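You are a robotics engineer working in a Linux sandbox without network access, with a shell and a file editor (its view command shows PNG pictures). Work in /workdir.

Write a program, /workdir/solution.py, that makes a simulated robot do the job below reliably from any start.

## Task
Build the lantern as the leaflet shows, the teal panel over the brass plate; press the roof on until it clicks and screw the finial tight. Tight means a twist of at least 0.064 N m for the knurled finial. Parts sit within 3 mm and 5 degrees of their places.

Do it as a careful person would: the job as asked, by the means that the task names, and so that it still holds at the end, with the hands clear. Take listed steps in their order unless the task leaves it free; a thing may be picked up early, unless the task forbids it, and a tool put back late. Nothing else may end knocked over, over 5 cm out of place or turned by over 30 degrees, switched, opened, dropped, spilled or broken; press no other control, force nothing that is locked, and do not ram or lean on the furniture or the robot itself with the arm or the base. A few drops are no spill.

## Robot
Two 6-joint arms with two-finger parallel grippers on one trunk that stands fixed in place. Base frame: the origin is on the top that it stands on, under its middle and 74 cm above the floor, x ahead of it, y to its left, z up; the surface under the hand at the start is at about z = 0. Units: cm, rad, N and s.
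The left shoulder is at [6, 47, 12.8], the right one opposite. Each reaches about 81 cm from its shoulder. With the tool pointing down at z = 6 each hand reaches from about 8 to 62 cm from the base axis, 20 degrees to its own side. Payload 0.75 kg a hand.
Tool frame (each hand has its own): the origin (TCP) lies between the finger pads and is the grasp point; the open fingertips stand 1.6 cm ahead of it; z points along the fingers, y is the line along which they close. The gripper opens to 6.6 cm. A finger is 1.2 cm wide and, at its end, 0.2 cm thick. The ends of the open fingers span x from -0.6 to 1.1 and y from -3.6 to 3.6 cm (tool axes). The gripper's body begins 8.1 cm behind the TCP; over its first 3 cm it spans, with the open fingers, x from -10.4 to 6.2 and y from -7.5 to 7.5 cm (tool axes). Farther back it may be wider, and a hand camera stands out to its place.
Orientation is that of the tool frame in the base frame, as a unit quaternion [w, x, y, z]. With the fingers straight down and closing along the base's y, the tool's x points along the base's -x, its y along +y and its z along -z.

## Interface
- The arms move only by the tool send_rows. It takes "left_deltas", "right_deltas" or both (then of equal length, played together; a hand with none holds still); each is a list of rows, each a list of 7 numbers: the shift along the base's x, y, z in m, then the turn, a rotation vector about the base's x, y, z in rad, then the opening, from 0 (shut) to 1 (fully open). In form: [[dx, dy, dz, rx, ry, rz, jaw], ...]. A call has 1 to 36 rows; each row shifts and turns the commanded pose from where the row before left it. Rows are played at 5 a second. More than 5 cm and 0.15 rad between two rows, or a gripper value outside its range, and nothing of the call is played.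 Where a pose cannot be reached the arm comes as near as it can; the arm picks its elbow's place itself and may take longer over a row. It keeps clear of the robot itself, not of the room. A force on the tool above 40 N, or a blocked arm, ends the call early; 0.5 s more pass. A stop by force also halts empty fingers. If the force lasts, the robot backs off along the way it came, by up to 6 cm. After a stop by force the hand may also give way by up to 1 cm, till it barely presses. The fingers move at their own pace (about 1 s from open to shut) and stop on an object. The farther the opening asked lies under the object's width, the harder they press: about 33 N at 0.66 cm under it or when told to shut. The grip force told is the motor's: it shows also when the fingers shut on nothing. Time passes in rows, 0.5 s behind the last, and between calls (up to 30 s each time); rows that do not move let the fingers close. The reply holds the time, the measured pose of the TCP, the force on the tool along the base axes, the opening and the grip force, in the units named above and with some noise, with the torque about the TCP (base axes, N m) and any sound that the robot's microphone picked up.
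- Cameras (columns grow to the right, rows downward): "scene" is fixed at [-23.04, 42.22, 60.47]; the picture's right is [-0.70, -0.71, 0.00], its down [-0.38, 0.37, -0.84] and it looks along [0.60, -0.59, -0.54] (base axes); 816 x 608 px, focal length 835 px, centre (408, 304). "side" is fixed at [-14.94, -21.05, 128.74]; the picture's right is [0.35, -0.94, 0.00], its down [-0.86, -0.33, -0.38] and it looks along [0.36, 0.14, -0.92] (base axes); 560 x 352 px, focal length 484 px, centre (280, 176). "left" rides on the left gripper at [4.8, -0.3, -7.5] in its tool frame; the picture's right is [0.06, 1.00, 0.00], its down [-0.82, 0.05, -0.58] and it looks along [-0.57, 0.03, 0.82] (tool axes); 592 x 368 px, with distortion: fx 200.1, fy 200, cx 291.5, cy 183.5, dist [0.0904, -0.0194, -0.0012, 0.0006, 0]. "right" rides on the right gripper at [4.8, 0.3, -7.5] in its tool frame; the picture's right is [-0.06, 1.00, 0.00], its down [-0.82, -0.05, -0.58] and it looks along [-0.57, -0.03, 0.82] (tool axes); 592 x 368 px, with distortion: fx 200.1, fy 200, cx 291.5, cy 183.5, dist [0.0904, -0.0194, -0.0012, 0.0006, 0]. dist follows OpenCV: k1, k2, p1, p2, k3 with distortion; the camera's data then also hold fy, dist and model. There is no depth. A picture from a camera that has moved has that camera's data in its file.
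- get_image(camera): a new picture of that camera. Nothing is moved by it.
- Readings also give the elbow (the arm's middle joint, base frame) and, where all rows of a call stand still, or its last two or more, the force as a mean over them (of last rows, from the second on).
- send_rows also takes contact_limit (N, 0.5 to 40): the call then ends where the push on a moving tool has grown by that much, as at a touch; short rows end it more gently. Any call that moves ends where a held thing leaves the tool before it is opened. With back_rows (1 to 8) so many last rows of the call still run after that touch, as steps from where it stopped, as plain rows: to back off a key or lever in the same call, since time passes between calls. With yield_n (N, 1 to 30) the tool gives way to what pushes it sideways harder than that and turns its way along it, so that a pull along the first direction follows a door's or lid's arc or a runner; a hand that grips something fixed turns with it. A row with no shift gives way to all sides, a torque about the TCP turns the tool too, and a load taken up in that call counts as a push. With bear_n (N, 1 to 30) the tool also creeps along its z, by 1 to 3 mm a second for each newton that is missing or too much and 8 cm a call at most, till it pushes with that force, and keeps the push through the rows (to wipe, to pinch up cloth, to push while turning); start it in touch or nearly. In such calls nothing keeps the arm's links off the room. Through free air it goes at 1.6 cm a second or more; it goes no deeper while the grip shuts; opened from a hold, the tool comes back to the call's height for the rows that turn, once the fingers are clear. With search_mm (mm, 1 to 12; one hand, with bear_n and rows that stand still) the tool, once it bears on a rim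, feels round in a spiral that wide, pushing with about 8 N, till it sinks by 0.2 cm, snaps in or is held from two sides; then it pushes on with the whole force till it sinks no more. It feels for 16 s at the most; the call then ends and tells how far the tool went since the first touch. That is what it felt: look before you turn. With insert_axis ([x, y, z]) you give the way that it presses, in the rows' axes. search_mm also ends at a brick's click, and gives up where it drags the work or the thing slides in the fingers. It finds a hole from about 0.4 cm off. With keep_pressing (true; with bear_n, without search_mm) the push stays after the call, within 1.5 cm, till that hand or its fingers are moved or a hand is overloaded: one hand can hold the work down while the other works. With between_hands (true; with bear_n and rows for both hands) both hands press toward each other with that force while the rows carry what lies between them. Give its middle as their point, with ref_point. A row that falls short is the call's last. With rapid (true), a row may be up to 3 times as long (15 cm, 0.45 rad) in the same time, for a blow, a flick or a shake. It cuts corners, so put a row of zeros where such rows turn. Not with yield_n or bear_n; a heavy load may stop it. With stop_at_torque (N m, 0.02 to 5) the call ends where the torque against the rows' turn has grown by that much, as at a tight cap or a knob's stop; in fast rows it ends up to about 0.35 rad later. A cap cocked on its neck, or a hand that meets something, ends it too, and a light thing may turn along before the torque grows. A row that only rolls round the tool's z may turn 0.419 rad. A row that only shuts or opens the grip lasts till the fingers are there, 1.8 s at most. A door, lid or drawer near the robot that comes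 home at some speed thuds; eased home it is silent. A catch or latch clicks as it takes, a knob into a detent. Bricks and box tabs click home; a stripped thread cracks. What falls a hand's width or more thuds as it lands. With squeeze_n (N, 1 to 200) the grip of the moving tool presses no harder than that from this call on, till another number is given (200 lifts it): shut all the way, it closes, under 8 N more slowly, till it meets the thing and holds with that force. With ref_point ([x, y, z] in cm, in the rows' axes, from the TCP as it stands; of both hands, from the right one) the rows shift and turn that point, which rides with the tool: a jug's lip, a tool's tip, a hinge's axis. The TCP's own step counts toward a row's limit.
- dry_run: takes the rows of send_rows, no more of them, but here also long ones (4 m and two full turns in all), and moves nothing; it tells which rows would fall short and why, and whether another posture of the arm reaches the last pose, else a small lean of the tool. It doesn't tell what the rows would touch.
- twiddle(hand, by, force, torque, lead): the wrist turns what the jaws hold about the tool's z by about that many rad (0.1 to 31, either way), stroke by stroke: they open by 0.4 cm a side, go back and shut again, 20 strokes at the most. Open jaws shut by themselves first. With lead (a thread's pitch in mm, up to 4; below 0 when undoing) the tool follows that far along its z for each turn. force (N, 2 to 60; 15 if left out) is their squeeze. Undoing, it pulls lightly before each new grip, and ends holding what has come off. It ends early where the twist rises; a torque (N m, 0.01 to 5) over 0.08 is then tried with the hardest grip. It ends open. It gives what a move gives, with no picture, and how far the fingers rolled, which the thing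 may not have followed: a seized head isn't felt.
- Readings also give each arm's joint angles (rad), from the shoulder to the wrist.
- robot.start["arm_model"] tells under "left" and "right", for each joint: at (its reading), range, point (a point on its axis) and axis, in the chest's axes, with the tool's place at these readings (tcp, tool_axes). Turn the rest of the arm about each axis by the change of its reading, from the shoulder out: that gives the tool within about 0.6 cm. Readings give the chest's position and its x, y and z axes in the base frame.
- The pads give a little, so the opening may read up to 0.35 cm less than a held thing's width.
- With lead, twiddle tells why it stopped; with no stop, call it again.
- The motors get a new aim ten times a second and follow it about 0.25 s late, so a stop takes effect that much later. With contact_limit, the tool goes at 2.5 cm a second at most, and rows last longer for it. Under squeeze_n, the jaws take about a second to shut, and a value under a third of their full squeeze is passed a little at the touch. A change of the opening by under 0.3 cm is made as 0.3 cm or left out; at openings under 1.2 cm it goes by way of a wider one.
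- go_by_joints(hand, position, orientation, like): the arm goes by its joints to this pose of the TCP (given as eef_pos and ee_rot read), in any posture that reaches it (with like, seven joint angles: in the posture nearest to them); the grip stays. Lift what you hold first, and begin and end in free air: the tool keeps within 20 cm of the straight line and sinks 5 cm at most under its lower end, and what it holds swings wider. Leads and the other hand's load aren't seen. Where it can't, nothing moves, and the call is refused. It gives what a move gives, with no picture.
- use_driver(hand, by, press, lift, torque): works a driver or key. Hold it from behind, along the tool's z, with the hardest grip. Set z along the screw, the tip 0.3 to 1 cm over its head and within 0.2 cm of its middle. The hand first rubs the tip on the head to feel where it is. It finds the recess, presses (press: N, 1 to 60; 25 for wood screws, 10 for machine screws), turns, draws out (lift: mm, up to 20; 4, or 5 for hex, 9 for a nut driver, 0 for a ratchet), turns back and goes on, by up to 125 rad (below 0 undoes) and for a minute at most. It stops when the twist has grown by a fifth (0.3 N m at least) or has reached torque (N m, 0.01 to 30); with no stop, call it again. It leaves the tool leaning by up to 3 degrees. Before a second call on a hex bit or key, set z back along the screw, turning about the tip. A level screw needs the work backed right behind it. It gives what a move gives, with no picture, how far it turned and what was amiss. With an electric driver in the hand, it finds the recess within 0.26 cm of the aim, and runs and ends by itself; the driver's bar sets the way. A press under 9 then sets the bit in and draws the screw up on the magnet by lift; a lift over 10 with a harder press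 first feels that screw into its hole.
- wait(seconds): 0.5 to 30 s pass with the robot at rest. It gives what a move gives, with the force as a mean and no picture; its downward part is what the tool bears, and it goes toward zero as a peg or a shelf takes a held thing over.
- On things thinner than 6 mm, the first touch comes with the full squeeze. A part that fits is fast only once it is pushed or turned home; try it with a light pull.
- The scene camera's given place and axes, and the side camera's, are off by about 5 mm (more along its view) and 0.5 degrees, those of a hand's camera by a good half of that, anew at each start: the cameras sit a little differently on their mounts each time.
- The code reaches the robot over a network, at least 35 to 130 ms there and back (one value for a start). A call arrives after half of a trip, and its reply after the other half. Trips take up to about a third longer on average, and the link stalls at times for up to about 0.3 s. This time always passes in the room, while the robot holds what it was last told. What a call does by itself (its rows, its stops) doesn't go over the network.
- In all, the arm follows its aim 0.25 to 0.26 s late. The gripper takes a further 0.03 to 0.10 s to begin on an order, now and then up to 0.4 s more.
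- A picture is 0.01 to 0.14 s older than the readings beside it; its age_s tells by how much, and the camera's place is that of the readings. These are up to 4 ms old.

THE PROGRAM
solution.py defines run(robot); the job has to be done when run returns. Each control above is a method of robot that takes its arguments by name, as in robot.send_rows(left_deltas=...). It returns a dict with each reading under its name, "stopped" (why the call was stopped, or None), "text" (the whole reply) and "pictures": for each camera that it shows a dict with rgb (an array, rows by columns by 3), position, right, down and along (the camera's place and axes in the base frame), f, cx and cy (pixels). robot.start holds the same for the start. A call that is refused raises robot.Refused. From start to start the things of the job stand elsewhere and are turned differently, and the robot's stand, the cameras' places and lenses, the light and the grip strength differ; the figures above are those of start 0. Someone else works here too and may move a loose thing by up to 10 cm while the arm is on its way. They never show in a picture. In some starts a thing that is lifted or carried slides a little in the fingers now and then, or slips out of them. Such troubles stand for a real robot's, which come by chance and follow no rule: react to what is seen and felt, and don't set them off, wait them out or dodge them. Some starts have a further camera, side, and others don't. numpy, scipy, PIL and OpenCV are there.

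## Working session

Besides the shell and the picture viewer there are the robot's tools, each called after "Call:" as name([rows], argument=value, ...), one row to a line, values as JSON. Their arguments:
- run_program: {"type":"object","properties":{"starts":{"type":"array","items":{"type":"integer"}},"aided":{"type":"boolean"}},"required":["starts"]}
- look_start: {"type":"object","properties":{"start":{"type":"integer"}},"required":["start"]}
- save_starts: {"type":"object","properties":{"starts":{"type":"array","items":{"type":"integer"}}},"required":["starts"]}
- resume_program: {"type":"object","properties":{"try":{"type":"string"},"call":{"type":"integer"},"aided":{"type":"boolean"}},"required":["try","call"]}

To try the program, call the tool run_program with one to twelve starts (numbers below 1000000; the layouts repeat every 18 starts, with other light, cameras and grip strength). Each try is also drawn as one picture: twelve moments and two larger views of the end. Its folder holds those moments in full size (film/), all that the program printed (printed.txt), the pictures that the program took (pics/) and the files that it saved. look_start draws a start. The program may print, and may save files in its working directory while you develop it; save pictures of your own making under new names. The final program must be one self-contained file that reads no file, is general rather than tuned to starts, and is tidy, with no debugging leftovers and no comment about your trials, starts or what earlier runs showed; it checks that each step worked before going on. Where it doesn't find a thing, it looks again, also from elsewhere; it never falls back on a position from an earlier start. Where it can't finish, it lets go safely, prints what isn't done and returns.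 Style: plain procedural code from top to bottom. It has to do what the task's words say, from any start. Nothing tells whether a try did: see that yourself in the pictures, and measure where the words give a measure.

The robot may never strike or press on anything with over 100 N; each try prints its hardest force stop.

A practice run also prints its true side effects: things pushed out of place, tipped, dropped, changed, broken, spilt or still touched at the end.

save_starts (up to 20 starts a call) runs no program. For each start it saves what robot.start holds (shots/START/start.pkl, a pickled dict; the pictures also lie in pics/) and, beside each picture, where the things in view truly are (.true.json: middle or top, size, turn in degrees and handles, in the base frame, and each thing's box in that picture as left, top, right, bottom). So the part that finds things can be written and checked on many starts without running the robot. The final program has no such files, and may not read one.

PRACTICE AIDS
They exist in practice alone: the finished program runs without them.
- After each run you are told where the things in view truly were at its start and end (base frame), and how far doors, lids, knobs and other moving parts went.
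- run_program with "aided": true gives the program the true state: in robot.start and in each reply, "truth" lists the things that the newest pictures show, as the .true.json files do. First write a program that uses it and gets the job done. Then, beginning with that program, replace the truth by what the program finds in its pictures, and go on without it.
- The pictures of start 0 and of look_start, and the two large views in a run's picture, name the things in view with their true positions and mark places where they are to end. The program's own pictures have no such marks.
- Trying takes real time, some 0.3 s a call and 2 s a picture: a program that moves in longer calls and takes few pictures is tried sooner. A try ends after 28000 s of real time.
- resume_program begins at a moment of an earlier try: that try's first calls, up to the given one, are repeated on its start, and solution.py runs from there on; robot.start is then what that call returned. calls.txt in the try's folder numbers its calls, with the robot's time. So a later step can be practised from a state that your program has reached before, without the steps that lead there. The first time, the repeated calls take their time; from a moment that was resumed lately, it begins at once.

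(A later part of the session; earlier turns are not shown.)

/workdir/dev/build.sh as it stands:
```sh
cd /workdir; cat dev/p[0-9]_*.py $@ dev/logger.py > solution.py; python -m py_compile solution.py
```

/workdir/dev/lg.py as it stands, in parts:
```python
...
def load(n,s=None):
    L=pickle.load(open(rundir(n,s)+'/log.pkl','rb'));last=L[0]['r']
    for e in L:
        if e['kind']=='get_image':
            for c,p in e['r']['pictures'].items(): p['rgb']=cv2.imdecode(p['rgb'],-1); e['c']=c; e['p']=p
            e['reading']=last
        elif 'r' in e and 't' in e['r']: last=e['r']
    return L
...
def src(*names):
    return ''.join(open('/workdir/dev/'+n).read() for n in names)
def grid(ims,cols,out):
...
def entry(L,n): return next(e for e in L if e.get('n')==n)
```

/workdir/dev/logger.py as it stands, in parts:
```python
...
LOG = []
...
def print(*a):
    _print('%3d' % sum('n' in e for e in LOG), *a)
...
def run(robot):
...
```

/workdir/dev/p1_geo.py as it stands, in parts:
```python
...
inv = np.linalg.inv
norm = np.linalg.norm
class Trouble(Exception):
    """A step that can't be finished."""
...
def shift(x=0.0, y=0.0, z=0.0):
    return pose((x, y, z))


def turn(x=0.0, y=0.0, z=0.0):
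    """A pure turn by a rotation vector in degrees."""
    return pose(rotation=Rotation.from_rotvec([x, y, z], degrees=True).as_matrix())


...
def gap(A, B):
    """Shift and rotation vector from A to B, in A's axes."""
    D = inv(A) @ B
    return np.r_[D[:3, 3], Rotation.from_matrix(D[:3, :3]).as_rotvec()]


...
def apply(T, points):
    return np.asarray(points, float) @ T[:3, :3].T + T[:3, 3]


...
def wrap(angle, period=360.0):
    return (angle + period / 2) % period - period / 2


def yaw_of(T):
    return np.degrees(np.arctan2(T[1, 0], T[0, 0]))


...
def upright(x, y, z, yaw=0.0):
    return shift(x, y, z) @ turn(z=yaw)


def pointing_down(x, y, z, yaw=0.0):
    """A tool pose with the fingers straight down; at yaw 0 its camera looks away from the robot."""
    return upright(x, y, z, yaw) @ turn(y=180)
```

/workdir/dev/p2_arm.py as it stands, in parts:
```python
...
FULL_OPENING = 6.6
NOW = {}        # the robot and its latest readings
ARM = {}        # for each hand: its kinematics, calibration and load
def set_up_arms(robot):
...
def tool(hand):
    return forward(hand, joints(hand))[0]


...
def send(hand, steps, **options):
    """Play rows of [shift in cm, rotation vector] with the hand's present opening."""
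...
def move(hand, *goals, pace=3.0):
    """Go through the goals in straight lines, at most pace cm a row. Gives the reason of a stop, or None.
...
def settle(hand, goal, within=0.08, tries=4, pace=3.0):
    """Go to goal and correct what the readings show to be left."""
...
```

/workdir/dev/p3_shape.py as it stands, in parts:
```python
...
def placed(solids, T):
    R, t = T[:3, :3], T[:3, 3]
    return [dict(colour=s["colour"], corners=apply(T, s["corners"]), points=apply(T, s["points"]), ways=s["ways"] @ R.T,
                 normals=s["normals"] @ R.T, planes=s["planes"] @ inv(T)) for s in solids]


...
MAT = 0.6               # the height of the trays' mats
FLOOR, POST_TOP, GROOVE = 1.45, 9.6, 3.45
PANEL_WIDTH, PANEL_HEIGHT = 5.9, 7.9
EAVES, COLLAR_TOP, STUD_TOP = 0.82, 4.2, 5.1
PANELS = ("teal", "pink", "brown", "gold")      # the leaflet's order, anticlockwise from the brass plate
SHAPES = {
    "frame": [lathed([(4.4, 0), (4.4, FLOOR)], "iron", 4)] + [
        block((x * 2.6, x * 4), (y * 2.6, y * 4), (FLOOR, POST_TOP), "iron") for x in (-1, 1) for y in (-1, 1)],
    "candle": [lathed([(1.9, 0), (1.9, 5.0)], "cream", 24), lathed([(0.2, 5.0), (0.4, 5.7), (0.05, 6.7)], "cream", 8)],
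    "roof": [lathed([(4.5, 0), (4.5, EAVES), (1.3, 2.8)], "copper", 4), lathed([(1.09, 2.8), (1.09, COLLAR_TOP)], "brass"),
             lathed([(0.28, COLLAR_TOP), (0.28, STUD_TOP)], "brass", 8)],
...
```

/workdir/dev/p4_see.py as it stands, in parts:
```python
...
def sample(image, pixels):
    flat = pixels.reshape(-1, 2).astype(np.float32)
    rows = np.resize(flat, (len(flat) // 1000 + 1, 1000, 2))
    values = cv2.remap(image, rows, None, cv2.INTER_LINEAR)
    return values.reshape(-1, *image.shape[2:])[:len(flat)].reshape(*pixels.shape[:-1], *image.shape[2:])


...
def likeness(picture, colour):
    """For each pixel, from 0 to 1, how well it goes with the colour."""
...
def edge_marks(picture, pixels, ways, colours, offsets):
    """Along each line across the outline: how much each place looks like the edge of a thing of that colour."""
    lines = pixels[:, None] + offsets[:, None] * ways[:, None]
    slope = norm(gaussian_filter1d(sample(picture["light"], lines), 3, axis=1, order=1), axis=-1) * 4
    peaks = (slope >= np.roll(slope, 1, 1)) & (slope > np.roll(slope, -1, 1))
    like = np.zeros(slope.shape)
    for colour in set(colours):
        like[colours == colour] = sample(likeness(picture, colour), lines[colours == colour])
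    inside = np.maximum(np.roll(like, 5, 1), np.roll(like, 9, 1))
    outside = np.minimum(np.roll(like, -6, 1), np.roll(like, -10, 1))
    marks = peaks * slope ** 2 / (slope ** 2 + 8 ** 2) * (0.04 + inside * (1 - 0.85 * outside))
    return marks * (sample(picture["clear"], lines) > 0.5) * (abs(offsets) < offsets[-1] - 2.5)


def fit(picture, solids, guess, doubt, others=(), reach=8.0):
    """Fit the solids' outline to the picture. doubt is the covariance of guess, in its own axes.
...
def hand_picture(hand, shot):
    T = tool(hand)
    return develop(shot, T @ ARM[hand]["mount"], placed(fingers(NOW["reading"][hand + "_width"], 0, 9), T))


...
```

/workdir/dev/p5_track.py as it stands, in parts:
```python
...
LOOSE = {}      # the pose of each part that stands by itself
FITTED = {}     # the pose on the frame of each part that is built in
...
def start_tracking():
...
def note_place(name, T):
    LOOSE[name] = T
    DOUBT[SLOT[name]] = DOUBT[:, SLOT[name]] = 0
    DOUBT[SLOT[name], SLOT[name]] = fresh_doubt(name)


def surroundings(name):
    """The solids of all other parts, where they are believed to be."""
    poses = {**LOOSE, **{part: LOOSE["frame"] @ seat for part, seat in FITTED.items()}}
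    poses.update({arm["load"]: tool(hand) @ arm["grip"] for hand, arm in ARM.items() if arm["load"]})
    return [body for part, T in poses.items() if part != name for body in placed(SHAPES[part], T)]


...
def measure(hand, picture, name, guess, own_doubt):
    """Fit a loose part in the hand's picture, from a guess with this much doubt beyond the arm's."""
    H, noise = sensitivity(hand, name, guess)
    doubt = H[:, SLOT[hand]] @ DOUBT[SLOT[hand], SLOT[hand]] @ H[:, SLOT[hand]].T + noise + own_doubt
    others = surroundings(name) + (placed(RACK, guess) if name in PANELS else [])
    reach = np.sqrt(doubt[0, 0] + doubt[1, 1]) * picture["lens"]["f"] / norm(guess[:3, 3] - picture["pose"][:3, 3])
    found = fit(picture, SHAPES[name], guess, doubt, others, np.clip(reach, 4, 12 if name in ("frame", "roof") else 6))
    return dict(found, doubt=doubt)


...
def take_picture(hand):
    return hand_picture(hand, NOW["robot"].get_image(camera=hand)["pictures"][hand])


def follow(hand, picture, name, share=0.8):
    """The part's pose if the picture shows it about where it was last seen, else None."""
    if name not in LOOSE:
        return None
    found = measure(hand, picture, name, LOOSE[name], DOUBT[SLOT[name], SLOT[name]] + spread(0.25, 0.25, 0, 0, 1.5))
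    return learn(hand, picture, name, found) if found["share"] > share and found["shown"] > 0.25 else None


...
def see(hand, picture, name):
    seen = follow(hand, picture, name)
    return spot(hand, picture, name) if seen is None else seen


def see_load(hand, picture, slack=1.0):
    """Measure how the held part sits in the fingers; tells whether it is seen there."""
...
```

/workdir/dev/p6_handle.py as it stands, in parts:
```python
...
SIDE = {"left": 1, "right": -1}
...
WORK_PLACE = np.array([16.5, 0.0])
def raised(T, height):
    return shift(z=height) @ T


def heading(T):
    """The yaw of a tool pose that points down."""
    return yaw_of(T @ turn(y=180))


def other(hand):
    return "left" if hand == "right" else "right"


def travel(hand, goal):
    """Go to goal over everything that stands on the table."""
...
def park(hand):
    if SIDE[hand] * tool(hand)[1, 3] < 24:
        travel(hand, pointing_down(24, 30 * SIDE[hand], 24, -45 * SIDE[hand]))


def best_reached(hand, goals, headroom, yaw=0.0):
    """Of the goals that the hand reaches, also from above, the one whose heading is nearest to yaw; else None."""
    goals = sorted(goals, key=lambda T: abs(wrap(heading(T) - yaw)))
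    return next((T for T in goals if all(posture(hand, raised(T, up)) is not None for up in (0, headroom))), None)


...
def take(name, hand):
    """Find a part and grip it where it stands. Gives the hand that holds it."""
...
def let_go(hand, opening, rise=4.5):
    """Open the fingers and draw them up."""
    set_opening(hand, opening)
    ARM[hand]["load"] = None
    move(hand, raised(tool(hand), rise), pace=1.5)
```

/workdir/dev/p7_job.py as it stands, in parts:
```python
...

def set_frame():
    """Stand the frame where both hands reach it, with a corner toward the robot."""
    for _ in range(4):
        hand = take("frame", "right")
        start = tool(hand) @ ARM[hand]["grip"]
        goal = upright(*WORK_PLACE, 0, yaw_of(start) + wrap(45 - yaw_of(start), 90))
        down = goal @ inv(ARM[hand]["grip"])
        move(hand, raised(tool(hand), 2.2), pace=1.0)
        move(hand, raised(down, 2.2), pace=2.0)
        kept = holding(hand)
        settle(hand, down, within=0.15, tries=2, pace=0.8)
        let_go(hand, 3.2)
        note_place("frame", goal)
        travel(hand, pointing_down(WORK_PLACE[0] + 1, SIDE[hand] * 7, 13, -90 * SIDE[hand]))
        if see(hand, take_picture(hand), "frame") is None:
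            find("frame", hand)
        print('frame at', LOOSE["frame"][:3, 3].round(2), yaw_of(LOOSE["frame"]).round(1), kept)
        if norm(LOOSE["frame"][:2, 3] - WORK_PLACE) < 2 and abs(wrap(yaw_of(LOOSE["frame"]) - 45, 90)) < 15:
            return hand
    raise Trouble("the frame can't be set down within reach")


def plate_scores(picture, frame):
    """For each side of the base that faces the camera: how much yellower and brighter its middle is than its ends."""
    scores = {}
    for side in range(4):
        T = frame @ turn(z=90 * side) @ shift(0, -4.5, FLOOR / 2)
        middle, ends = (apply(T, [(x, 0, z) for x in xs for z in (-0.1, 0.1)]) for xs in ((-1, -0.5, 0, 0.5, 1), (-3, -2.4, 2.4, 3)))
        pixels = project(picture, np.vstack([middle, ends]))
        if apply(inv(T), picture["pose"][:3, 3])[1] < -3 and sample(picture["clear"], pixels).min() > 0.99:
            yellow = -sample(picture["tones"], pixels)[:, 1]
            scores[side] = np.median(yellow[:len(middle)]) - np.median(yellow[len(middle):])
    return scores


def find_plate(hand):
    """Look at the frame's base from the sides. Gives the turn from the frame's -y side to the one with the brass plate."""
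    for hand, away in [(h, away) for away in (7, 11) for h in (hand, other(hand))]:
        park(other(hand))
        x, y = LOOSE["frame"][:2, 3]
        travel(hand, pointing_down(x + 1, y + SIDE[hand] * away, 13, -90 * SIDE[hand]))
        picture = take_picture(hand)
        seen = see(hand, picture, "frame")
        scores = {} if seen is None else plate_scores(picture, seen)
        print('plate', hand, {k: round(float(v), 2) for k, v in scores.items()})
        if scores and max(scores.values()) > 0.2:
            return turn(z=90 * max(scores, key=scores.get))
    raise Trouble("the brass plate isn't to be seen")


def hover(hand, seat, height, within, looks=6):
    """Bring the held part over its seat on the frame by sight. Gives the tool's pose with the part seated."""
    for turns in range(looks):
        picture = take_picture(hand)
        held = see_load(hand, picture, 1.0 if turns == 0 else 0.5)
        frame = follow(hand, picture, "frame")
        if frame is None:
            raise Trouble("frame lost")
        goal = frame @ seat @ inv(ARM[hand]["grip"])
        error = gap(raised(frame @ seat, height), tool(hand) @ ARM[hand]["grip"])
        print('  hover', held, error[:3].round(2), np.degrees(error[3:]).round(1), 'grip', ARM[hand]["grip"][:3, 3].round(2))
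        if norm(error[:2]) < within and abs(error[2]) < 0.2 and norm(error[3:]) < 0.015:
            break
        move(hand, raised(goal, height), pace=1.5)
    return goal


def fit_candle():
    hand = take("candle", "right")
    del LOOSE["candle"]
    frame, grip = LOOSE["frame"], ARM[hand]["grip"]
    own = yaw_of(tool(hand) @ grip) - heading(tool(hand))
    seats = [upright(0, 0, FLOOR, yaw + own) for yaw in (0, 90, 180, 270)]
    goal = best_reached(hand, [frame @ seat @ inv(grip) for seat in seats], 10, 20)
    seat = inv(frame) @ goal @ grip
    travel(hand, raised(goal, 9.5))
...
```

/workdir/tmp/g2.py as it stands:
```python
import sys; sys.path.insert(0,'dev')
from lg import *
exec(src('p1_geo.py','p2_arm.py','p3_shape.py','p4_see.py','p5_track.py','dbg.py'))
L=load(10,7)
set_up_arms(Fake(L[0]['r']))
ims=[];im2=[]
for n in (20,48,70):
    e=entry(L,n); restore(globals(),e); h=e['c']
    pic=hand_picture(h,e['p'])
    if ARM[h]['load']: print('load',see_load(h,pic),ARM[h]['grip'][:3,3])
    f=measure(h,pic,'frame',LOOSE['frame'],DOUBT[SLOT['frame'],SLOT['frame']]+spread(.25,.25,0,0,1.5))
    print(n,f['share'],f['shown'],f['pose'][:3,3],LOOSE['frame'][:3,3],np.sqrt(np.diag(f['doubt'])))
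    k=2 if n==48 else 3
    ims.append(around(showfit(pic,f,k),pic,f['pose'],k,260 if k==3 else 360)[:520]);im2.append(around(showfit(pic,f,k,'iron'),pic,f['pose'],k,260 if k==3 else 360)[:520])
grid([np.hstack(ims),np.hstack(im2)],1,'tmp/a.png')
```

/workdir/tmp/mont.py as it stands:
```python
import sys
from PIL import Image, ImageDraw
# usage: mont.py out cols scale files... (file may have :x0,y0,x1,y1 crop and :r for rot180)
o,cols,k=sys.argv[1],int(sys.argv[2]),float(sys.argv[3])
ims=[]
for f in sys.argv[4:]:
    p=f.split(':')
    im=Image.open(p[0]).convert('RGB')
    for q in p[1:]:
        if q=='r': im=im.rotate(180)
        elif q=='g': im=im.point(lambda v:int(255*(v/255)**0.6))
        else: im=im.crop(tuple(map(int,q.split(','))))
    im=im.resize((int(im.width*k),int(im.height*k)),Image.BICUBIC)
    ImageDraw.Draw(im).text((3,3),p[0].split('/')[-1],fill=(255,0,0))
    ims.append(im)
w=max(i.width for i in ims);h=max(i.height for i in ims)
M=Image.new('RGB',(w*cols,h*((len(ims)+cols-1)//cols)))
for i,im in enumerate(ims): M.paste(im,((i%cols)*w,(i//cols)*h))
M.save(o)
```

View /workdir/tmp/a.png

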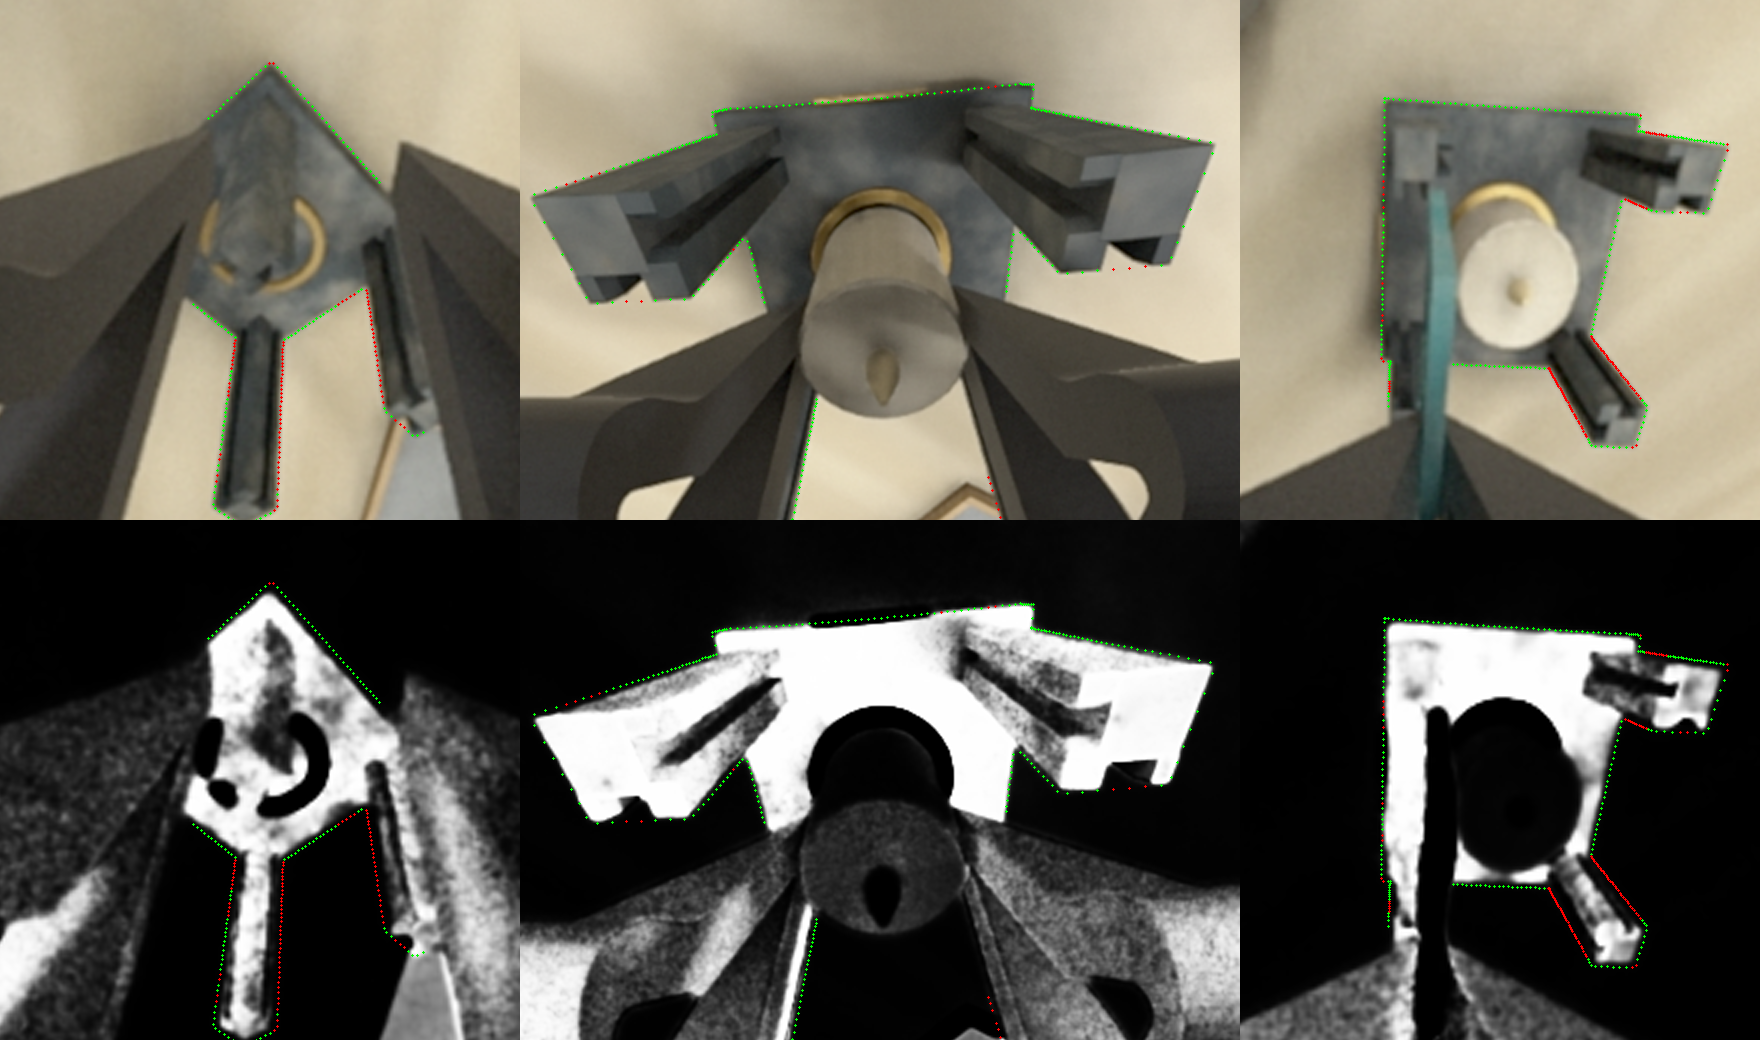

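```bash
cd /workdir && P=runs/010_start7/pics; Q=runs/010_start1/pics; ls $Q | grep png | tr '\n' ' '; python tmp/mont.py tmp/a.png 4 3 $P/028_right.png:230,100,390,280:g $P/036_right.png:230,130,390,310:g $Q/0*_right.png:230,100,390,280:g 2>&1 | tail -1; python - <<'E'
import glob,subprocess
Q=sorted(glob.glob('/workdir/runs/010_start1/pics/*_right.png'))[-2:]
P='/workdir/runs/010_start7/pics/'
subprocess.run(['python','tmp/mont.py','tmp/a.png','4','3',P+'028_right.png:230,100,390,280:g',P+'036_right.png:230,130,390,310:g']+[q+':230,110,390,290:g' for q in Q])
E
```

```text
000_left.png 000_right.png 000_scene.png 000_side.png 004_right.png 006_right.png 020_right.png 022_right.png 024_right.png 028_left.png 032_right.png 036_left.png FileNotFoundError: [Errno 2] No such file or directory: 'runs/010_start1/pics/0*_right.png'
```

View /workdir/tmp/a.png

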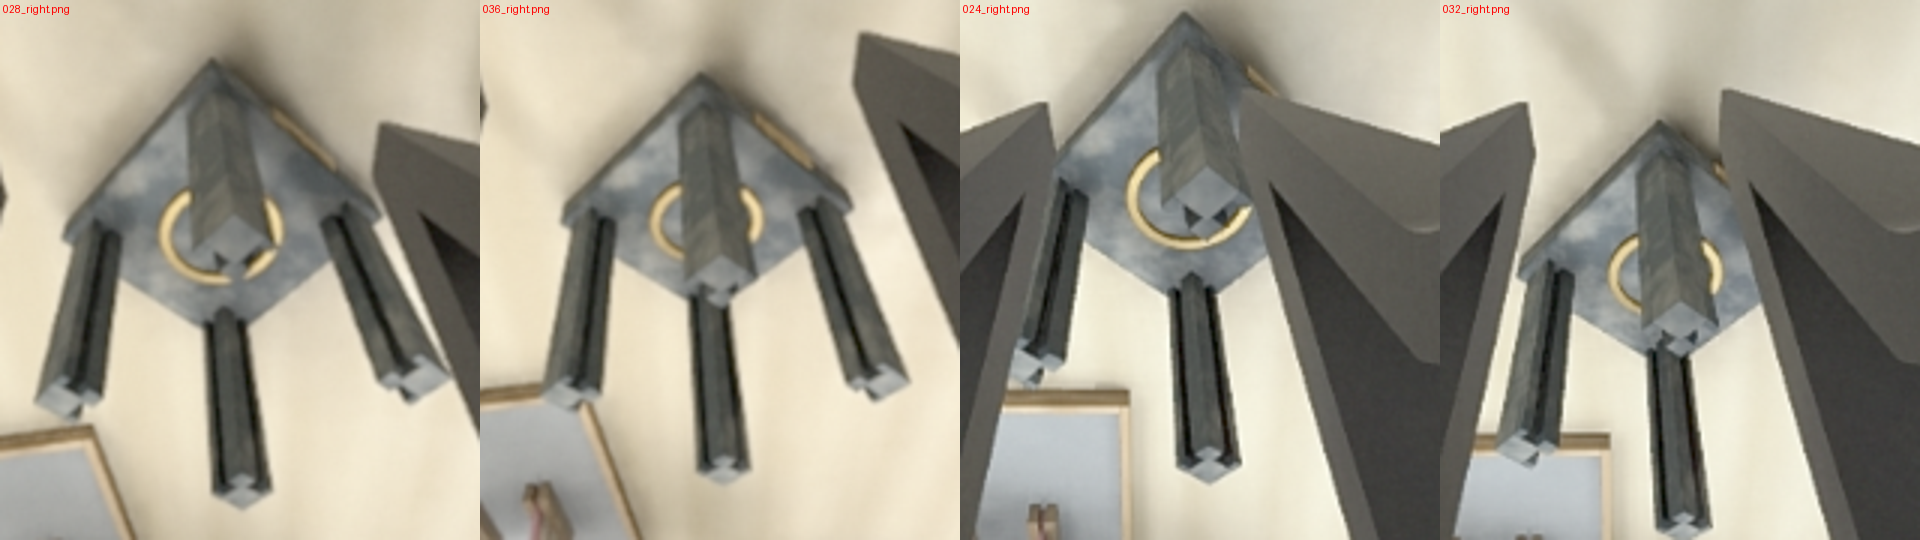

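```bash
cd /workdir
python - <<'E'
import re
def sub(f,a,b,n=1):
    s=open('/workdir/dev/'+f).read(); assert s.count(a)>=1,(f,a); open('/workdir/dev/'+f,'w').write(s.replace(a,b) if n==0 else s.replace(a,b,n))
sub('p4_see.py','''        like[colours == colour] = sample(likeness(picture, colour), lines[colours == colour])
''','''        like[colours == colour] = sample(likeness(picture, colour), lines[colours == colour])
    dark = np.clip((4.3 - sample(picture["tones"], lines)[..., 2]) / 0.3, 0, 1)     # dark edges lose their own colour
    like = np.maximum(like, dark * (colours == "iron")[:, None])
''')
sub('p3_shape.py','FLOOR, POST_TOP, GROOVE = 1.45, 9.6, 3.45','FLOOR, POST_TOP, GROOVE = 1.6, 9.6, 3.45')
sub('p3_shape.py','(4.4, FLOOR)]','(4.4, 1.45)]')
sub('p3_shape.py','(FLOOR, POST_TOP), "iron")','(1.45, POST_TOP), "iron")')
E
python tmp/g2.py
cat > tmp/sub.py <<'E'
def sub(f,a,b,n=1):
    s=open('/workdir/dev/'+f).read(); assert s.count(a)>=1,(f,a); open('/workdir/dev/'+f,'w').write(s.replace(a,b) if n==0 else s.replace(a,b,n))
E
python - <<'E'
import sys; sys.path.insert(0,'/workdir/dev')
from lg import *
L=load(10,7)
e=entry(L,49); print(e['r']['text']); print(e['r'].keys())
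for t in entry(L,70)['r']['truth']: print(t)
for t in L[0]['r']['truth']:
    if 'roof' in t['name'] or 'finial' in t['name']: print(t)
E
```

```text
20 0.9532694517600037 0.5187032418952618 [16.12  0.24 -0.08] [16.08  0.67 -0.01] [0.46 0.44 0.09 0.   0.   0.03]
load True [ 0.24 -0.01  4.47]
48 0.923690388567242 0.5757575757575758 [15.85  1.01  0.09] [15.86  0.97  0.01] [0.31 0.34 0.07 0.   0.   0.03]
load True [0.4  0.08 7.91]
70 0.9340279258101266 0.8926553672316384 [15.72  0.84 -0.04] [15.76  1.    0.01] [0.31 0.31 0.09 0.   0.   0.03]
t: 72.6
left_eef_pos: [24.7, 30.44, 23.62]
left_ee_rot: [0.027, 0.402, 0.914, 0.054]
left_contact_force: [0.5, -0.7, -0.4]
left_moment: [0.0, -0.05, -0.04]
left_width: 3.17
left_grasp_force: 0.0
left_joint angles: [0.822, -0.368, 0.0, 1.922, -0.12, 1.581, -0.01]
left_elbow: [2.39, 50.91, 42.9]
right_eef_pos: [15.81, 1.13, 7.03]
right_ee_rot: [-0.031, -0.357, 0.933, 0.023]
right_contact_force: [0.7, 5.0, 9.6]
right_moment: [-0.36, -0.04, 0.01]
right_width: 3.65
right_grasp_force: 28.4
right_joint angles: [1.339, 0.531, 0.0, 1.333, 0.082, 1.276, 0.581]
right_elbow: [10.7, -27.19, 35.6]
right joints allow a turn about the tool's z of: [2.443, -3.491]
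chest position: [0.0, 0.01, 12.79]
chest axes: [[1.0, 0.0, 0.0], [0.0, 1.0, 0.0], [0.0, 0.0, 1.0]]
dict_keys(['stopped', 'text', 't', 'left_eef_pos', 'left_ee_rot', 'left_contact_force', 'left_moment', 'left_width', 'left_grasp_force', 'left_joint angles', 'left_elbow', 'right_eef_pos', 'right_ee_rot', 'right_contact_force', 'right_moment', 'right_width', 'right_grasp_force', 'right_joint angles', 'right_elbow', "right joints allow a turn about the tool's z of", 'chest position', 'chest axes', 'truth', 'pictures'])
{'name': 'lantern frame', 'centre': [15.5, 1.3, 4.8], 'size': [8.8, 8.9, 9.6], 'yaw': -46.0, 'tilt': 0, 'foot_top_z': [0.0, 9.6]}
{'name': 'teal lantern panel', 'centre': [13.2, -0.8, 14.9], 'size': [5.9, 0.3, 7.9], 'yaw': -46.0, 'tilt': 2, 'foot_top_z': [10.9, 18.8]}
{'name': 'pink lantern panel', 'centre': [26.6, 26.6, 4.5], 'size': [5.9, 0.3, 7.9], 'yaw': -86.0, 'tilt': 2, 'foot_top_z': [0.6, 8.5]}
{'name': 'brown lantern panel', 'centre': [41.6, 27.7, 4.5], 'size': [5.9, 0.3, 7.9], 'yaw': -86.0, 'tilt': 2, 'foot_top_z': [0.6, 8.5]}
{'name': 'gold lantern panel', 'centre': [31.6, 26.9, 4.5], 'size': [5.9, 0.3, 7.9], 'yaw': -86.0, 'tilt': 2, 'foot_top_z': [0.6, 8.5]}
{'name': 'battery candle', 'centre': [15.5, 1.4, 5.0], 'size': [3.8, 3.8, 6.7], 'yaw': -50.0, 'tilt': 0, 'foot_top_z': [1.6, 8.3]}
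{'name': 'lantern roof', 'centre': [38.1, -23.8, 3.2], 'size': [9.0, 9.0, 5.2], 'yaw': -94.0, 'tilt': 0, 'foot_top_z': [0.6, 5.8]}
{'name': 'knurled finial', 'centre': [27.4, -25.0, 2.1], 'size': [2.2, 2.2, 3.1], 'yaw': -94.0, 'tilt': 0, 'foot_top_z': [0.6, 3.7]}
{'name': 'lantern tray', 'centre': [33.6, -22.4, 0.6], 'size': [25.0, 25.0, 1.1], 'yaw': -94.0, 'tilt': 0, 'foot_top_z': [0.0, 1.1]}
{'name': 'panel tray', 'centre': [34.3, 27.1, 0.9], 'size': [25.0, 25.0, 1.8], 'yaw': -86.0, 'tilt': 0, 'foot_top_z': [0.0, 1.8]}
{'name': 'lantern roof', 'centre': [38.1, -23.8, 3.2], 'size': [9.0, 9.0, 5.2], 'yaw': -94.0, 'tilt': 0, 'foot_top_z': [0.6, 5.8]}
{'name': 'knurled finial', 'centre': [27.4, -25.0, 2.1], 'size': [2.2, 2.2, 3.1], 'yaw': -94.0, 'tilt': 0, 'foot_top_z': [0.6, 3.7]}
```

```bash
cd /workdir && cat >> dev/logger.py <<'E'
_KEY = dict(frame='lantern frame', candle='battery candle', roof='lantern roof', finial='knurled finial', **{n: n + ' lantern panel' for n in PANELS})
def tr(name):
    """true pose of a part relative to the frame, in the axes of the believed frame's nearest symmetric variant"""
    e = next((e for e in LOG[::-1] if e.get('kind') == 'get_image'), None)
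    T = {n: t for t in (e['r'].get('truth', []) if e else []) for n, k in _KEY.items() if t['name'] == k}
    if name not in T or 'frame' not in T: return ''
    f, t = T['frame'], T[name]
    p = apply(inv(upright(*f['centre'][:2], 0, f['yaw'])), t['centre'])
    return 'TRUE %s rel (%.2f %.2f) z %s yaw %d tilt %d | frame %s %d t%d' % (name, p[0], p[1], t['foot_top_z'], wrap(t['yaw'] - f['yaw'], 90), t['tilt'], f['centre'][:2], f['yaw'], f['tilt'])
E
python - <<'E'
s=open('/workdir/dev/p7_job.py').read()
a=s.index('def find_plate'); 
s=s[:a].replace('''        let_go(hand, 3.2)
        note_place("frame", goal)
        travel(hand, pointing_down(WORK_PLACE[0] + 1, SIDE[hand] * 7, 13, -90 * SIDE[hand]))
        if see(hand, take_picture(hand), "frame") is None:
''','''        let_go(hand, 3.2)
        note_place("frame", goal)
        if look_at_frame(hand, 11)[1] is None:
''').replace("def set_frame","""def look_at_frame(hand, away):
    \"\"\"Look at the frame from the hand's own side. Gives the picture and the frame's pose in it, or None.\"\"\"
    park(other(hand))
    x, y = LOOSE["frame"][:2, 3]
    ARM[hand]["opening"] = FULL_OPENING
    travel(hand, pointing_down(x, y + SIDE[hand] * away, 13, -90 * SIDE[hand]))
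    picture = take_picture(hand)
    return picture, see(hand, picture, "frame")


def set_frame""").replace("FLOOR / 2","0.75")
s+='''def find_plate(hand):
    """Look at the frame's base from the sides. Gives the turn from the frame's -y side to the one with the brass plate."""
    for hand, away in [(h, away) for away in (11, 15, 7) for h in (hand, other(hand))]:
        picture, seen = look_at_frame(hand, away)
        scores = {} if seen is None else plate_scores(picture, seen)
        print('plate', hand, {k: round(float(v), 2) for k, v in scores.items()})
        if scores and max(scores.values()) > 0.1:
            return turn(z=90 * max(scores, key=scores.get))
    raise Trouble("the brass plate isn't to be seen")


def hover(hand, place, within, looks=6):
    """Bring the held part to a place over the frame by sight. Gives the frame's pose as the hand sees it."""
    for turns in range(looks):
        picture = take_picture(hand)
        held = see_load(hand, picture, 1.0 if turns == 0 else 0.5)
        frame = follow(hand, picture, "frame")
        if frame is None:
            raise Trouble("frame lost")
        error = gap(frame @ place, tool(hand) @ ARM[hand]["grip"])
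        print('  hover', held, error[:3].round(2), np.degrees(error[3:]).round(1), 'grip', ARM[hand]["grip"][:3, 3].round(2), tr(ARM[hand]["load"]))
        if norm(error[:2]) < within and abs(error[2]) < 0.2 and norm(error[3:]) < 0.015:
            break
        carry(hand, frame @ place, pace=1.5)
    return frame


def carry(hand, *places, pace):
    """Move the held part through the places. Gives how far off the last one it ends, in its own axes."""
    move(hand, *(T @ inv(ARM[hand]["grip"]) for T in places), pace=pace)
    return gap(places[-1], tool(hand) @ ARM[hand]["grip"])


def choose_seat(hand, seats, headroom, yaw=0.0):
    frame, grip = LOOSE["frame"], ARM[hand]["grip"]
    goal = best_reached(hand, [frame @ seat @ inv(grip) for seat in seats], headroom, yaw)
    return inv(frame) @ goal @ grip


def fit_candle():
    hand = take("candle", "right")
    del LOOSE["candle"]
    own = yaw_of(tool(hand) @ ARM[hand]["grip"]) - heading(tool(hand))
    seat = choose_seat(hand, [upright(0, 0, FLOOR, yaw + own) for yaw in (0, 90, 180, 270)], 10, 20)
    travel(hand, LOOSE["frame"] @ raised(seat, 9.5) @ inv(ARM[hand]["grip"]))
    hover(hand, raised(seat, 9.2), 0.3)
    for i in range(3):
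        carry(hand, LOOSE["frame"] @ raised(seat, 0.9), pace=1.5)
        frame = hover(hand, raised(seat, 0.9), 0.08)
        off = carry(hand, frame @ seat, pace=0.4)
        take_picture(hand)
        print('  down', off[:3].round(2), NOW["reading"][hand + "_contact_force"], tr('candle'))
        if off[2] < 0.2:
            break
    FITTED["candle"] = seat
    let_go(hand, 5.0, 8)
    take_picture(hand)
    print('  end', tr('candle'))


def fit_panel(name, side):
    hand = take(name, "left")
    del LOOSE[name]
    move(hand, raised(tool(hand), 2.5), pace=0.8)
    seat = choose_seat(hand, [side @ upright(0, -GROOVE, FLOOR, yaw) for yaw in (0, 180)], 9)
    near = np.sign(ARM[hand]["grip"][0, 0])     # which end of the panel is under the camera

    def tilted(lean, inward, depth):
        corner = shift(x=near * PANEL_WIDTH / 2)
        return seat @ shift(-near * inward, 0, POST_TOP - FLOOR - depth) @ corner @ turn(y=near * lean) @ inv(corner)

    travel(hand, LOOSE["frame"] @ tilted(8, 0.2, -1.0) @ inv(ARM[hand]["grip"]))
    frame = hover(hand, tilted(8, 0.2, -0.4), 0.08)
    for T in (tilted(8, 0.2, 0.45), tilted(8, -0.15, 0.5), tilted(0, -0.05, 2.0)):
        off = carry(hand, frame @ T, pace=0.4)
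        take_picture(hand)
        print('  entry', off[:3].round(2), NOW["reading"][hand + "_contact_force"], tr(name))
    if off[2] > 0.7:
        raise Trouble('stuck')
    off = carry(hand, frame @ seat, pace=0.8)
    take_picture(hand)
    print('  down', off[:3].round(2), NOW["reading"][hand + "_contact_force"], tr(name))
    FITTED[name] = seat
    let_go(hand, 1.8)
    see(hand, take_picture(hand), "frame")
    print('  end', tr(name))


def fit_roof():
    hand = take("roof", "right")
    del LOOSE["roof"]
    seat = choose_seat(hand, [upright(0, 0, POST_TOP - 0.6, yaw) for yaw in (0, 90, 180, 270)], 3, 20)
    aside = shift(*(LOOSE["frame"] @ seat @ inv(ARM[hand]["grip"]))[:3, 1] * 11)
    aside[:3, 3] *= np.sign(aside[1, 3]) * SIDE[hand]
    place = inv(LOOSE["frame"]) @ aside @ LOOSE["frame"] @ raised(seat, 1.6)
    travel(hand, LOOSE["frame"] @ place @ inv(ARM[hand]["grip"]))
    frame = hover(hand, place, 0.5)
    settle(hand, frame @ raised(seat, 1.2) @ inv(ARM[hand]["grip"]))
    take_picture(hand)
    print('  over', tr('roof'))
    off = carry(hand, frame @ seat, pace=0.4)
    take_picture(hand)
    print('  down', off[:3].round(2), NOW["reading"][hand + "_contact_force"], tr('roof'))
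    for force in (10, 20, 30):
        send(hand, [np.zeros(6)] * 10, bear_n=force)
        take_picture(hand)
        print('  press', gap(frame @ seat, tool(hand) @ ARM[hand]["grip"])[:3], NOW["reading"][hand + "_contact_force"], tr('roof'))
        if "click" in NOW["reading"]["text"]:
            break
    FITTED["roof"] = seat
    let_go(hand, 4.0)
    take_picture(hand)
    print('  end', tr('roof'))


def fit_finial():
    hand = take("finial", "right")
    del LOOSE["finial"]
    own = yaw_of(tool(hand) @ ARM[hand]["grip"]) - heading(tool(hand))
    seat = choose_seat(hand, [FITTED["roof"] @ upright(0, 0, COLLAR_TOP, yaw + own) for yaw in (0, 90, 180, 270)], 3, 20)
    travel(hand, LOOSE["frame"] @ raised(seat, 2.0) @ inv(ARM[hand]["grip"]))
    frame = hover(hand, raised(seat, 1.5), 0.08)
    off = carry(hand, frame @ raised(seat, 0.5), pace=0.4)
    take_picture(hand)
    print('  down', off[:3].round(2), NOW["reading"][hand + "_contact_force"], tr('finial'))
    send(hand, [np.zeros(6)] * 8, bear_n=4, search_mm=3)
    take_picture(hand)
    print('  search', gap(frame @ seat, tool(hand) @ ARM[hand]["grip"])[:3], NOW["reading"][hand + "_contact_force"], tr('finial'))
    for i in range(3):
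        NOW["reading"] = NOW["robot"].twiddle(hand=hand, by=12, lead=1.0, torque=0.1)
        take_picture(hand)
        print('  twiddle', gap(frame @ seat, tool(hand) @ ARM[hand]["grip"])[:3], NOW["reading"][hand + "_contact_force"], tr('finial'))
    let_go(hand, 4.0)
    take_picture(hand)


def run(robot):
    set_up_arms(robot)
    start_tracking()
    for hand in ARM:
        see(hand, hand_picture(hand, robot.start["pictures"][hand]), "frame")
    front = find_plate(set_frame())
    fit_candle()
    for n, name in enumerate(PANELS):
        fit_panel(name, front @ turn(z=90 * n))
    fit_roof()
    fit_finial()


'''
open('/workdir/dev/p7_job.py','w').write(s)
exec(open('/workdir/tmp/sub.py').read())
sub('p5_track.py','''def surroundings(name):
    """The solids of all other parts, where they are believed to be."""
    poses = {**LOOSE, **{part: LOOSE["frame"] @ seat for part, seat in FITTED.items()}}
''','''def solids_of(name):
    """A part's solids in its own frame; the roof, once it is on, counts to the frame."""
    return SHAPES[name] + (placed(SHAPES["roof"], FITTED["roof"]) if name == "frame" and "roof" in FITTED else [])


def surroundings(name):
    """The solids of all other parts, where they are believed to be."""
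    poses = {**LOOSE, **{part: LOOSE["frame"] @ seat for part, seat in FITTED.items() if (name, part) != ("frame", "roof")}}
''')
sub('p5_track.py','found = fit(picture, SHAPES[name], guess','found = fit(picture, solids_of(name), guess')
E
sh dev/build.sh
```

```text
(no output)
```

Call:
run_program(starts=[7], aided=true)

```text
start 7: the program ran to its end; ended at 193 s after 143 calls; force stops 0; side effects: lan gold is still touched; picture: runs/011_start7/film.png
truly, at the start (base frame, cm): lantern frame middle [26.7, 2.6, 4.8], turned -37.0 degrees; teal lantern panel middle [36.9, 27.4, 4.5], turned -86.0 degrees; pink lantern panel middle [26.7, 26.6, 4.5], turned -86.0 degrees; brown lantern panel middle [41.6, 27.7, 4.5], turned -86.0 degrees; gold lantern panel middle [31.7, 26.9, 4.5], turned -86.0 degrees; battery candle middle [28.6, -16.1, 3.9], turned -94.0 degrees; lantern roof middle [38.1, -23.8, 3.2], turned -94.0 degrees; knurled finial middle [27.4, -25.0, 2.1], turned -94.0 degrees; panel tray middle [34.3, 27.1, 0.9], turned -86.0 degrees; lantern tray middle [33.6, -22.4, 0.6], turned -94.0 degrees; fretwork lantern leaflet middle [60.3, 5.6, 13.3], turned -88.0 degrees; pink t-shirt middle [31.5, 60.7, 2.2], its own corners (two of the hem, then the upper outer ends) [[33.8, 55.7, 0.3], [30.9, 61.1, 0.2], [37.7, 64.0, 0.1], [20.0, 56.3, 0.2]], the middle of its top edge [28.0, 65.2, 0.2], 22% lying open
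truly, at the end (base frame, cm): lantern frame middle [15.4, 1.1, 4.8], turned -46.0 degrees; teal lantern panel middle [13.0, -1.2, 5.6], turned -46.0 degrees; pink lantern panel middle [17.9, -1.3, 5.6], turned 44.0 degrees; brown lantern panel middle [17.9, 3.6, 5.6], turned -46.0 degrees; gold lantern panel middle [12.8, 3.3, 13.7], turned 44.0 degrees; battery candle middle [15.5, 1.2, 5.0], turned -48.0 degrees; lantern roof middle [38.1, -23.8, 3.2], turned -94.0 degrees; knurled finial middle [27.4, -25.0, 2.1], turned -94.0 degrees; lantern tray middle [33.6, -22.4, 0.6], turned -94.0 degrees; panel tray middle [34.1, 27.2, 0.9], turned -86.0 degrees
0.18 -0.04  0.49] [1.9, -12.1, 4.2] TRUE pink rel (3.33 -0.58) z [9.6, 18.2] yaw 1 tilt 8 | frame [15.8, 1.1] -46 t0
 97   entry [-0.02  0.   -0.43] [0.9, -4.8, 0.0] TRUE pink rel (3.47 -0.01) z [7.1, 15.0] yaw 1 tilt 1 | frame [15.8, 1.1] -46 t0
 99   down [-0.12 -0.1   0.62] [-0.6, 6.7, -2.2] TRUE pink rel (3.46 0.07) z [2.2, 10.1] yaw -1 tilt 1 | frame [15.7, 1.2] -45 t0
102   end TRUE pink rel (3.39 0.00) z [1.6, 9.5] yaw -1 tilt 0 | frame [15.8, 1.2] -45 t0
108 brown grasp off [ 0.05  0.   -0.02] [ 0.   0.1 -0.1]
109   width 0.19
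112   hover True [-0.2  -0.59  0.81] [-2.3 -0.5 -0.1] grip [0.58 0.03 7.67] TRUE brown rel (-0.28 3.82) z [10.9, 19.5] yaw -1 tilt 8 | frame [15.8, 1.2] -45 t0
114   hover True [-0.13  0.1  -0.41] [-1.   0.4  0.2] grip [0.46 0.12 7.68] TRUE brown rel (-0.28 3.25) z [9.6, 18.3] yaw 0 tilt 8 | frame [15.8, 1.2] -45 t0
116   hover True [ 0.14 -0.02 -0.02] [-0.1 -0.6  0.3] grip [0.54 0.14 7.67] TRUE brown rel (-0.57 3.39) z [10.0, 18.6] yaw 0 tilt 7 | frame [15.8, 1.2] -45 t0
118   hover True [0.01 0.04 0.09] [ 0.1 -0.1 -0.6] grip [0.54 0.14 7.66] TRUE brown rel (-0.42 3.39) z [10.1, 18.8] yaw -1 tilt 8 | frame [15.8, 1.2] -45 t0
120   entry [ 0.08 -0.23 -0.04] [-0.1, 1.4, -2.3] TRUE brown rel (-0.42 3.54) z [9.2, 17.8] yaw 0 tilt 8 | frame [15.8, 1.2] -45 t0
122   entry [-0.31 -0.01  0.03] [1.3, -3.3, -1.4] TRUE brown rel (-0.49 3.46) z [9.2, 17.9] yaw -1 tilt 9 | frame [15.7, 1.2] -45 t0
124   entry [ 0.22 -0.14  0.5 ] [-2.5, 12.6, -4.9] TRUE brown rel (-0.14 3.54) z [8.1, 16.1] yaw 0 tilt 1 | frame [15.6, 1.3] -45 t1
126   down [0.04 0.14 0.02] [2.1, -4.7, 1.9] TRUE brown rel (-0.06 3.53) z [1.6, 9.5] yaw 0 tilt 1 | frame [15.4, 1.1] -46 t0
129   end TRUE brown rel (-0.06 3.53) z [1.6, 9.5] yaw 0 tilt 0 | frame [15.4, 1.1] -46 t0
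137 gold grasp off [-0.02  0.05 -0.09] [-0.2  0.   0.1]
138   width 0.19
141   hover True [-0.36 -0.    0.81] [-2.2  1.7 -0.2] grip [0.44 0.02 7.57] TRUE gold rel (-3.32 -0.13) z [10.7, 19.5] yaw 0 tilt 10 | frame [15.4, 1.1] -46 t0
Traceback (most recent call last):
  File "solution.py", line 983, in run
    _run(_Logged(robot))
    ~~~~^^^^^^^^^^^^^^^^
  File "solution.py", line 944, in run
    fit_panel(name, front @ turn(z=90 * n))
    ~~~~~~~~~^^^^^^^^^^^^^^^^^^^^^^^^^^^^^^
  File "solution.py", line 872, in fit_panel
    frame = hover(hand, tilted(8, 0.2, -0.4), 0.08)
  File "solution.py", line 818, in hover
    raise Trouble("frame lost")
<run_path>.Trouble: frame lost
143 real 139 s, cpu 17 s
```

```bash
cd /workdir && head -42 runs/011_start7/printed.txt | cut -c1-190
```

```text
  7 frame grasp off [-0.04  0.05 -0.01] [ 0.1  0.1 -0. ]
  8   width 1.37
 16 frame at [16.65 -0.04 -0.01] 45.2 True
 18 plate left {1: -0.0, 2: 0.0}
 21 plate right {0: 0.0, 3: 0.29}
 28 candle grasp off [-0.04  0.07 -0.03] [-0.2 -0.1  0.3]
 29   width 3.65
 31   hover True [-0.29 -0.1  -0.35] [-0.1  0.8 -0.7] grip [0.34 0.01 4.41] TRUE candle rel (0.07 -0.21) z [10.2, 17.0] yaw -3 tilt 1 | frame [16.0, 1.1] -46 t0
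 33   hover True [ 0.1   0.02 -0.04] [ 0.3 -0.3  0.2] grip [0.35 0.01 4.39] TRUE candle rel (-0.00 0.14) z [10.6, 17.3] yaw -2 tilt 0 | frame [16.0, 1.1] -46 t0
 35   hover True [-0.03  0.04 -0.04] [-0.  -0.   0.1] grip [ 0.33 -0.    4.42] TRUE candle rel (-0.07 0.07) z [2.3, 9.1] yaw -2 tilt 0 | frame [16.0, 1.1] -46 t0
 37   down [-0.07 -0.04  0.11] [-1.9, -7.3, 1.7] TRUE candle rel (0.00 0.00) z [1.6, 8.3] yaw -2 tilt 0 | frame [16.0, 1.1] -46 t0
 40   end TRUE candle rel (0.00 0.00) z [1.6, 8.3] yaw -2 tilt 0 | frame [16.0, 1.1] -46 t0
 55 teal grasp off [-0.06  0.02 -0.08] [-0.  0.  0.]
 56   width 0.19
 59   hover True [-0.27 -0.57  0.52] [-2.9 -0.8  0.1] grip [0.37 0.09 7.81] TRUE teal rel (-0.16 -3.04) z [10.5, 19.1] yaw 0 tilt 8 | frame [16.0, 1.1] -46 t0
 61   hover True [-0.07 -0.01 -0.77] [-0.5 -0.3 -0.1] grip [0.38 0.1  7.84] TRUE teal rel (-0.29 -3.47) z [9.2, 17.9] yaw 0 tilt 8 | frame [16.0, 1.1] -46 t0
 63   hover True [ 0.14  0.12 -0.07] [ 0.1 -0.2 -0. ] grip [0.4  0.1  7.86] TRUE teal rel (-0.57 -3.54) z [9.9, 18.6] yaw -1 tilt 8 | frame [16.0, 1.1] -45 t0
 65   hover True [0.02 0.04 0.06] [ 0.1 -0.   0. ] grip [0.38 0.1  7.88] TRUE teal rel (-0.49 -3.46) z [10.0, 18.7] yaw -1 tilt 8 | frame [16.0, 1.1] -45 t0
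 67   entry [-0.03 -0.15 -0.11] [-0.6, 1.6, -3.5] TRUE teal rel (-0.57 -3.39) z [9.1, 17.7] yaw -1 tilt 8 | frame [16.0, 1.1] -45 t0
 69   entry [-0.25 -0.08  0.13] [1.5, -2.8, -2.2] TRUE teal rel (-0.65 -3.41) z [9.3, 18.0] yaw 0 tilt 9 | frame [16.0, 1.1] -46 t0
 71   entry [ 0.2  -0.06  0.47] [-0.2, 12.5, -5.1] TRUE teal rel (-0.15 -3.33) z [8.0, 16.0] yaw 0 tilt 1 | frame [15.8, 1.2] -46 t1
 73   down [0.04 0.07 0.13] [-0.6, 9.1, -1.6] TRUE teal rel (-0.08 -3.40) z [1.7, 9.6] yaw 0 tilt 1 | frame [15.8, 1.1] -46 t0
 76   end TRUE teal rel (-0.01 -3.47) z [1.6, 9.5] yaw 0 tilt 0 | frame [15.8, 1.1] -46 t0
 81 pink grasp off [ 0.02 -0.02  0.04] [ 0.3 -0.  -0.2]
 82   width 0.19
 85   hover True [-0.31  0.06  0.28] [-1.7  1.4 -0.4] grip [ 0.4  -0.02  7.75] TRUE pink rel (3.61 -0.15) z [10.2, 19.0] yaw 0 tilt 10 | frame [15.8, 1.1] -46 t0
 87   hover True [ 0.1  -0.05 -0.77] [-1.1  0.2 -0.1] grip [ 0.37 -0.    7.75] TRUE pink rel (3.40 -0.36) z [9.2, 17.8] yaw 1 tilt 8 | frame [15.8, 1.1] -46 t0
 89   hover True [ 0.07  0.1  -0.27] [-0.1 -0.  -0. ] grip [0.41 0.   7.74] TRUE pink rel (3.54 -0.36) z [9.7, 18.4] yaw 1 tilt 8 | frame [15.8, 1.1] -46 t0
 91   hover True [ 0.05 -0.02 -0.02] [-0.1  0.1 -0.1] grip [0.4  0.   7.74] TRUE pink rel (3.40 -0.36) z [9.9, 18.6] yaw 1 tilt 8 | frame [15.8, 1.1] -46 t0
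 93   entry [-0.05 -0.07  0.27] [2.1, -13.8, 1.9] TRUE pink rel (3.33 -0.30) z [9.4, 18.0] yaw 1 tilt 8 | frame [15.8, 1.1] -46 t0
 95   entry [-0.18 -0.04  0.49] [1.9, -12.1, 4.2] TRUE pink rel (3.33 -0.58) z [9.6, 18.2] yaw 1 tilt 8 | frame [15.8, 1.1] -46 t0
 97   entry [-0.02  0.   -0.43] [0.9, -4.8, 0.0] TRUE pink rel (3.47 -0.01) z [7.1, 15.0] yaw 1 tilt 1 | frame [15.8, 1.1] -46 t0
 99   down [-0.12 -0.1   0.62] [-0.6, 6.7, -2.2] TRUE pink rel (3.46 0.07) z [2.2, 10.1] yaw -1 tilt 1 | frame [15.7, 1.2] -45 t0
102   end TRUE pink rel (3.39 0.00) z [1.6, 9.5] yaw -1 tilt 0 | frame [15.8, 1.2] -45 t0
108 brown grasp off [ 0.05  0.   -0.02] [ 0.   0.1 -0.1]
109   width 0.19
112   hover True [-0.2  -0.59  0.81] [-2.3 -0.5 -0.1] grip [0.58 0.03 7.67] TRUE brown rel (-0.28 3.82) z [10.9, 19.5] yaw -1 tilt 8 | frame [15.8, 1.2] -45 t0
114   hover True [-0.13  0.1  -0.41] [-1.   0.4  0.2] grip [0.46 0.12 7.68] TRUE brown rel (-0.28 3.25) z [9.6, 18.3] yaw 0 tilt 8 | frame [15.8, 1.2] -45 t0
116   hover True [ 0.14 -0.02 -0.02] [-0.1 -0.6  0.3] grip [0.54 0.14 7.67] TRUE brown rel (-0.57 3.39) z [10.0, 18.6] yaw 0 tilt 7 | frame [15.8, 1.2] -45 t0
118   hover True [0.01 0.04 0.09] [ 0.1 -0.1 -0.6] grip [0.54 0.14 7.66] TRUE brown rel (-0.42 3.39) z [10.1, 18.8] yaw -1 tilt 8 | frame [15.8, 1.2] -45 t0
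120   entry [ 0.08 -0.23 -0.04] [-0.1, 1.4, -2.3] TRUE brown rel (-0.42 3.54) z [9.2, 17.8] yaw 0 tilt 8 | frame [15.8, 1.2] -45 t0
122   entry [-0.31 -0.01  0.03] [1.3, -3.3, -1.4] TRUE brown rel (-0.49 3.46) z [9.2, 17.9] yaw -1 tilt 9 | frame [15.7, 1.2] -45 t0
```

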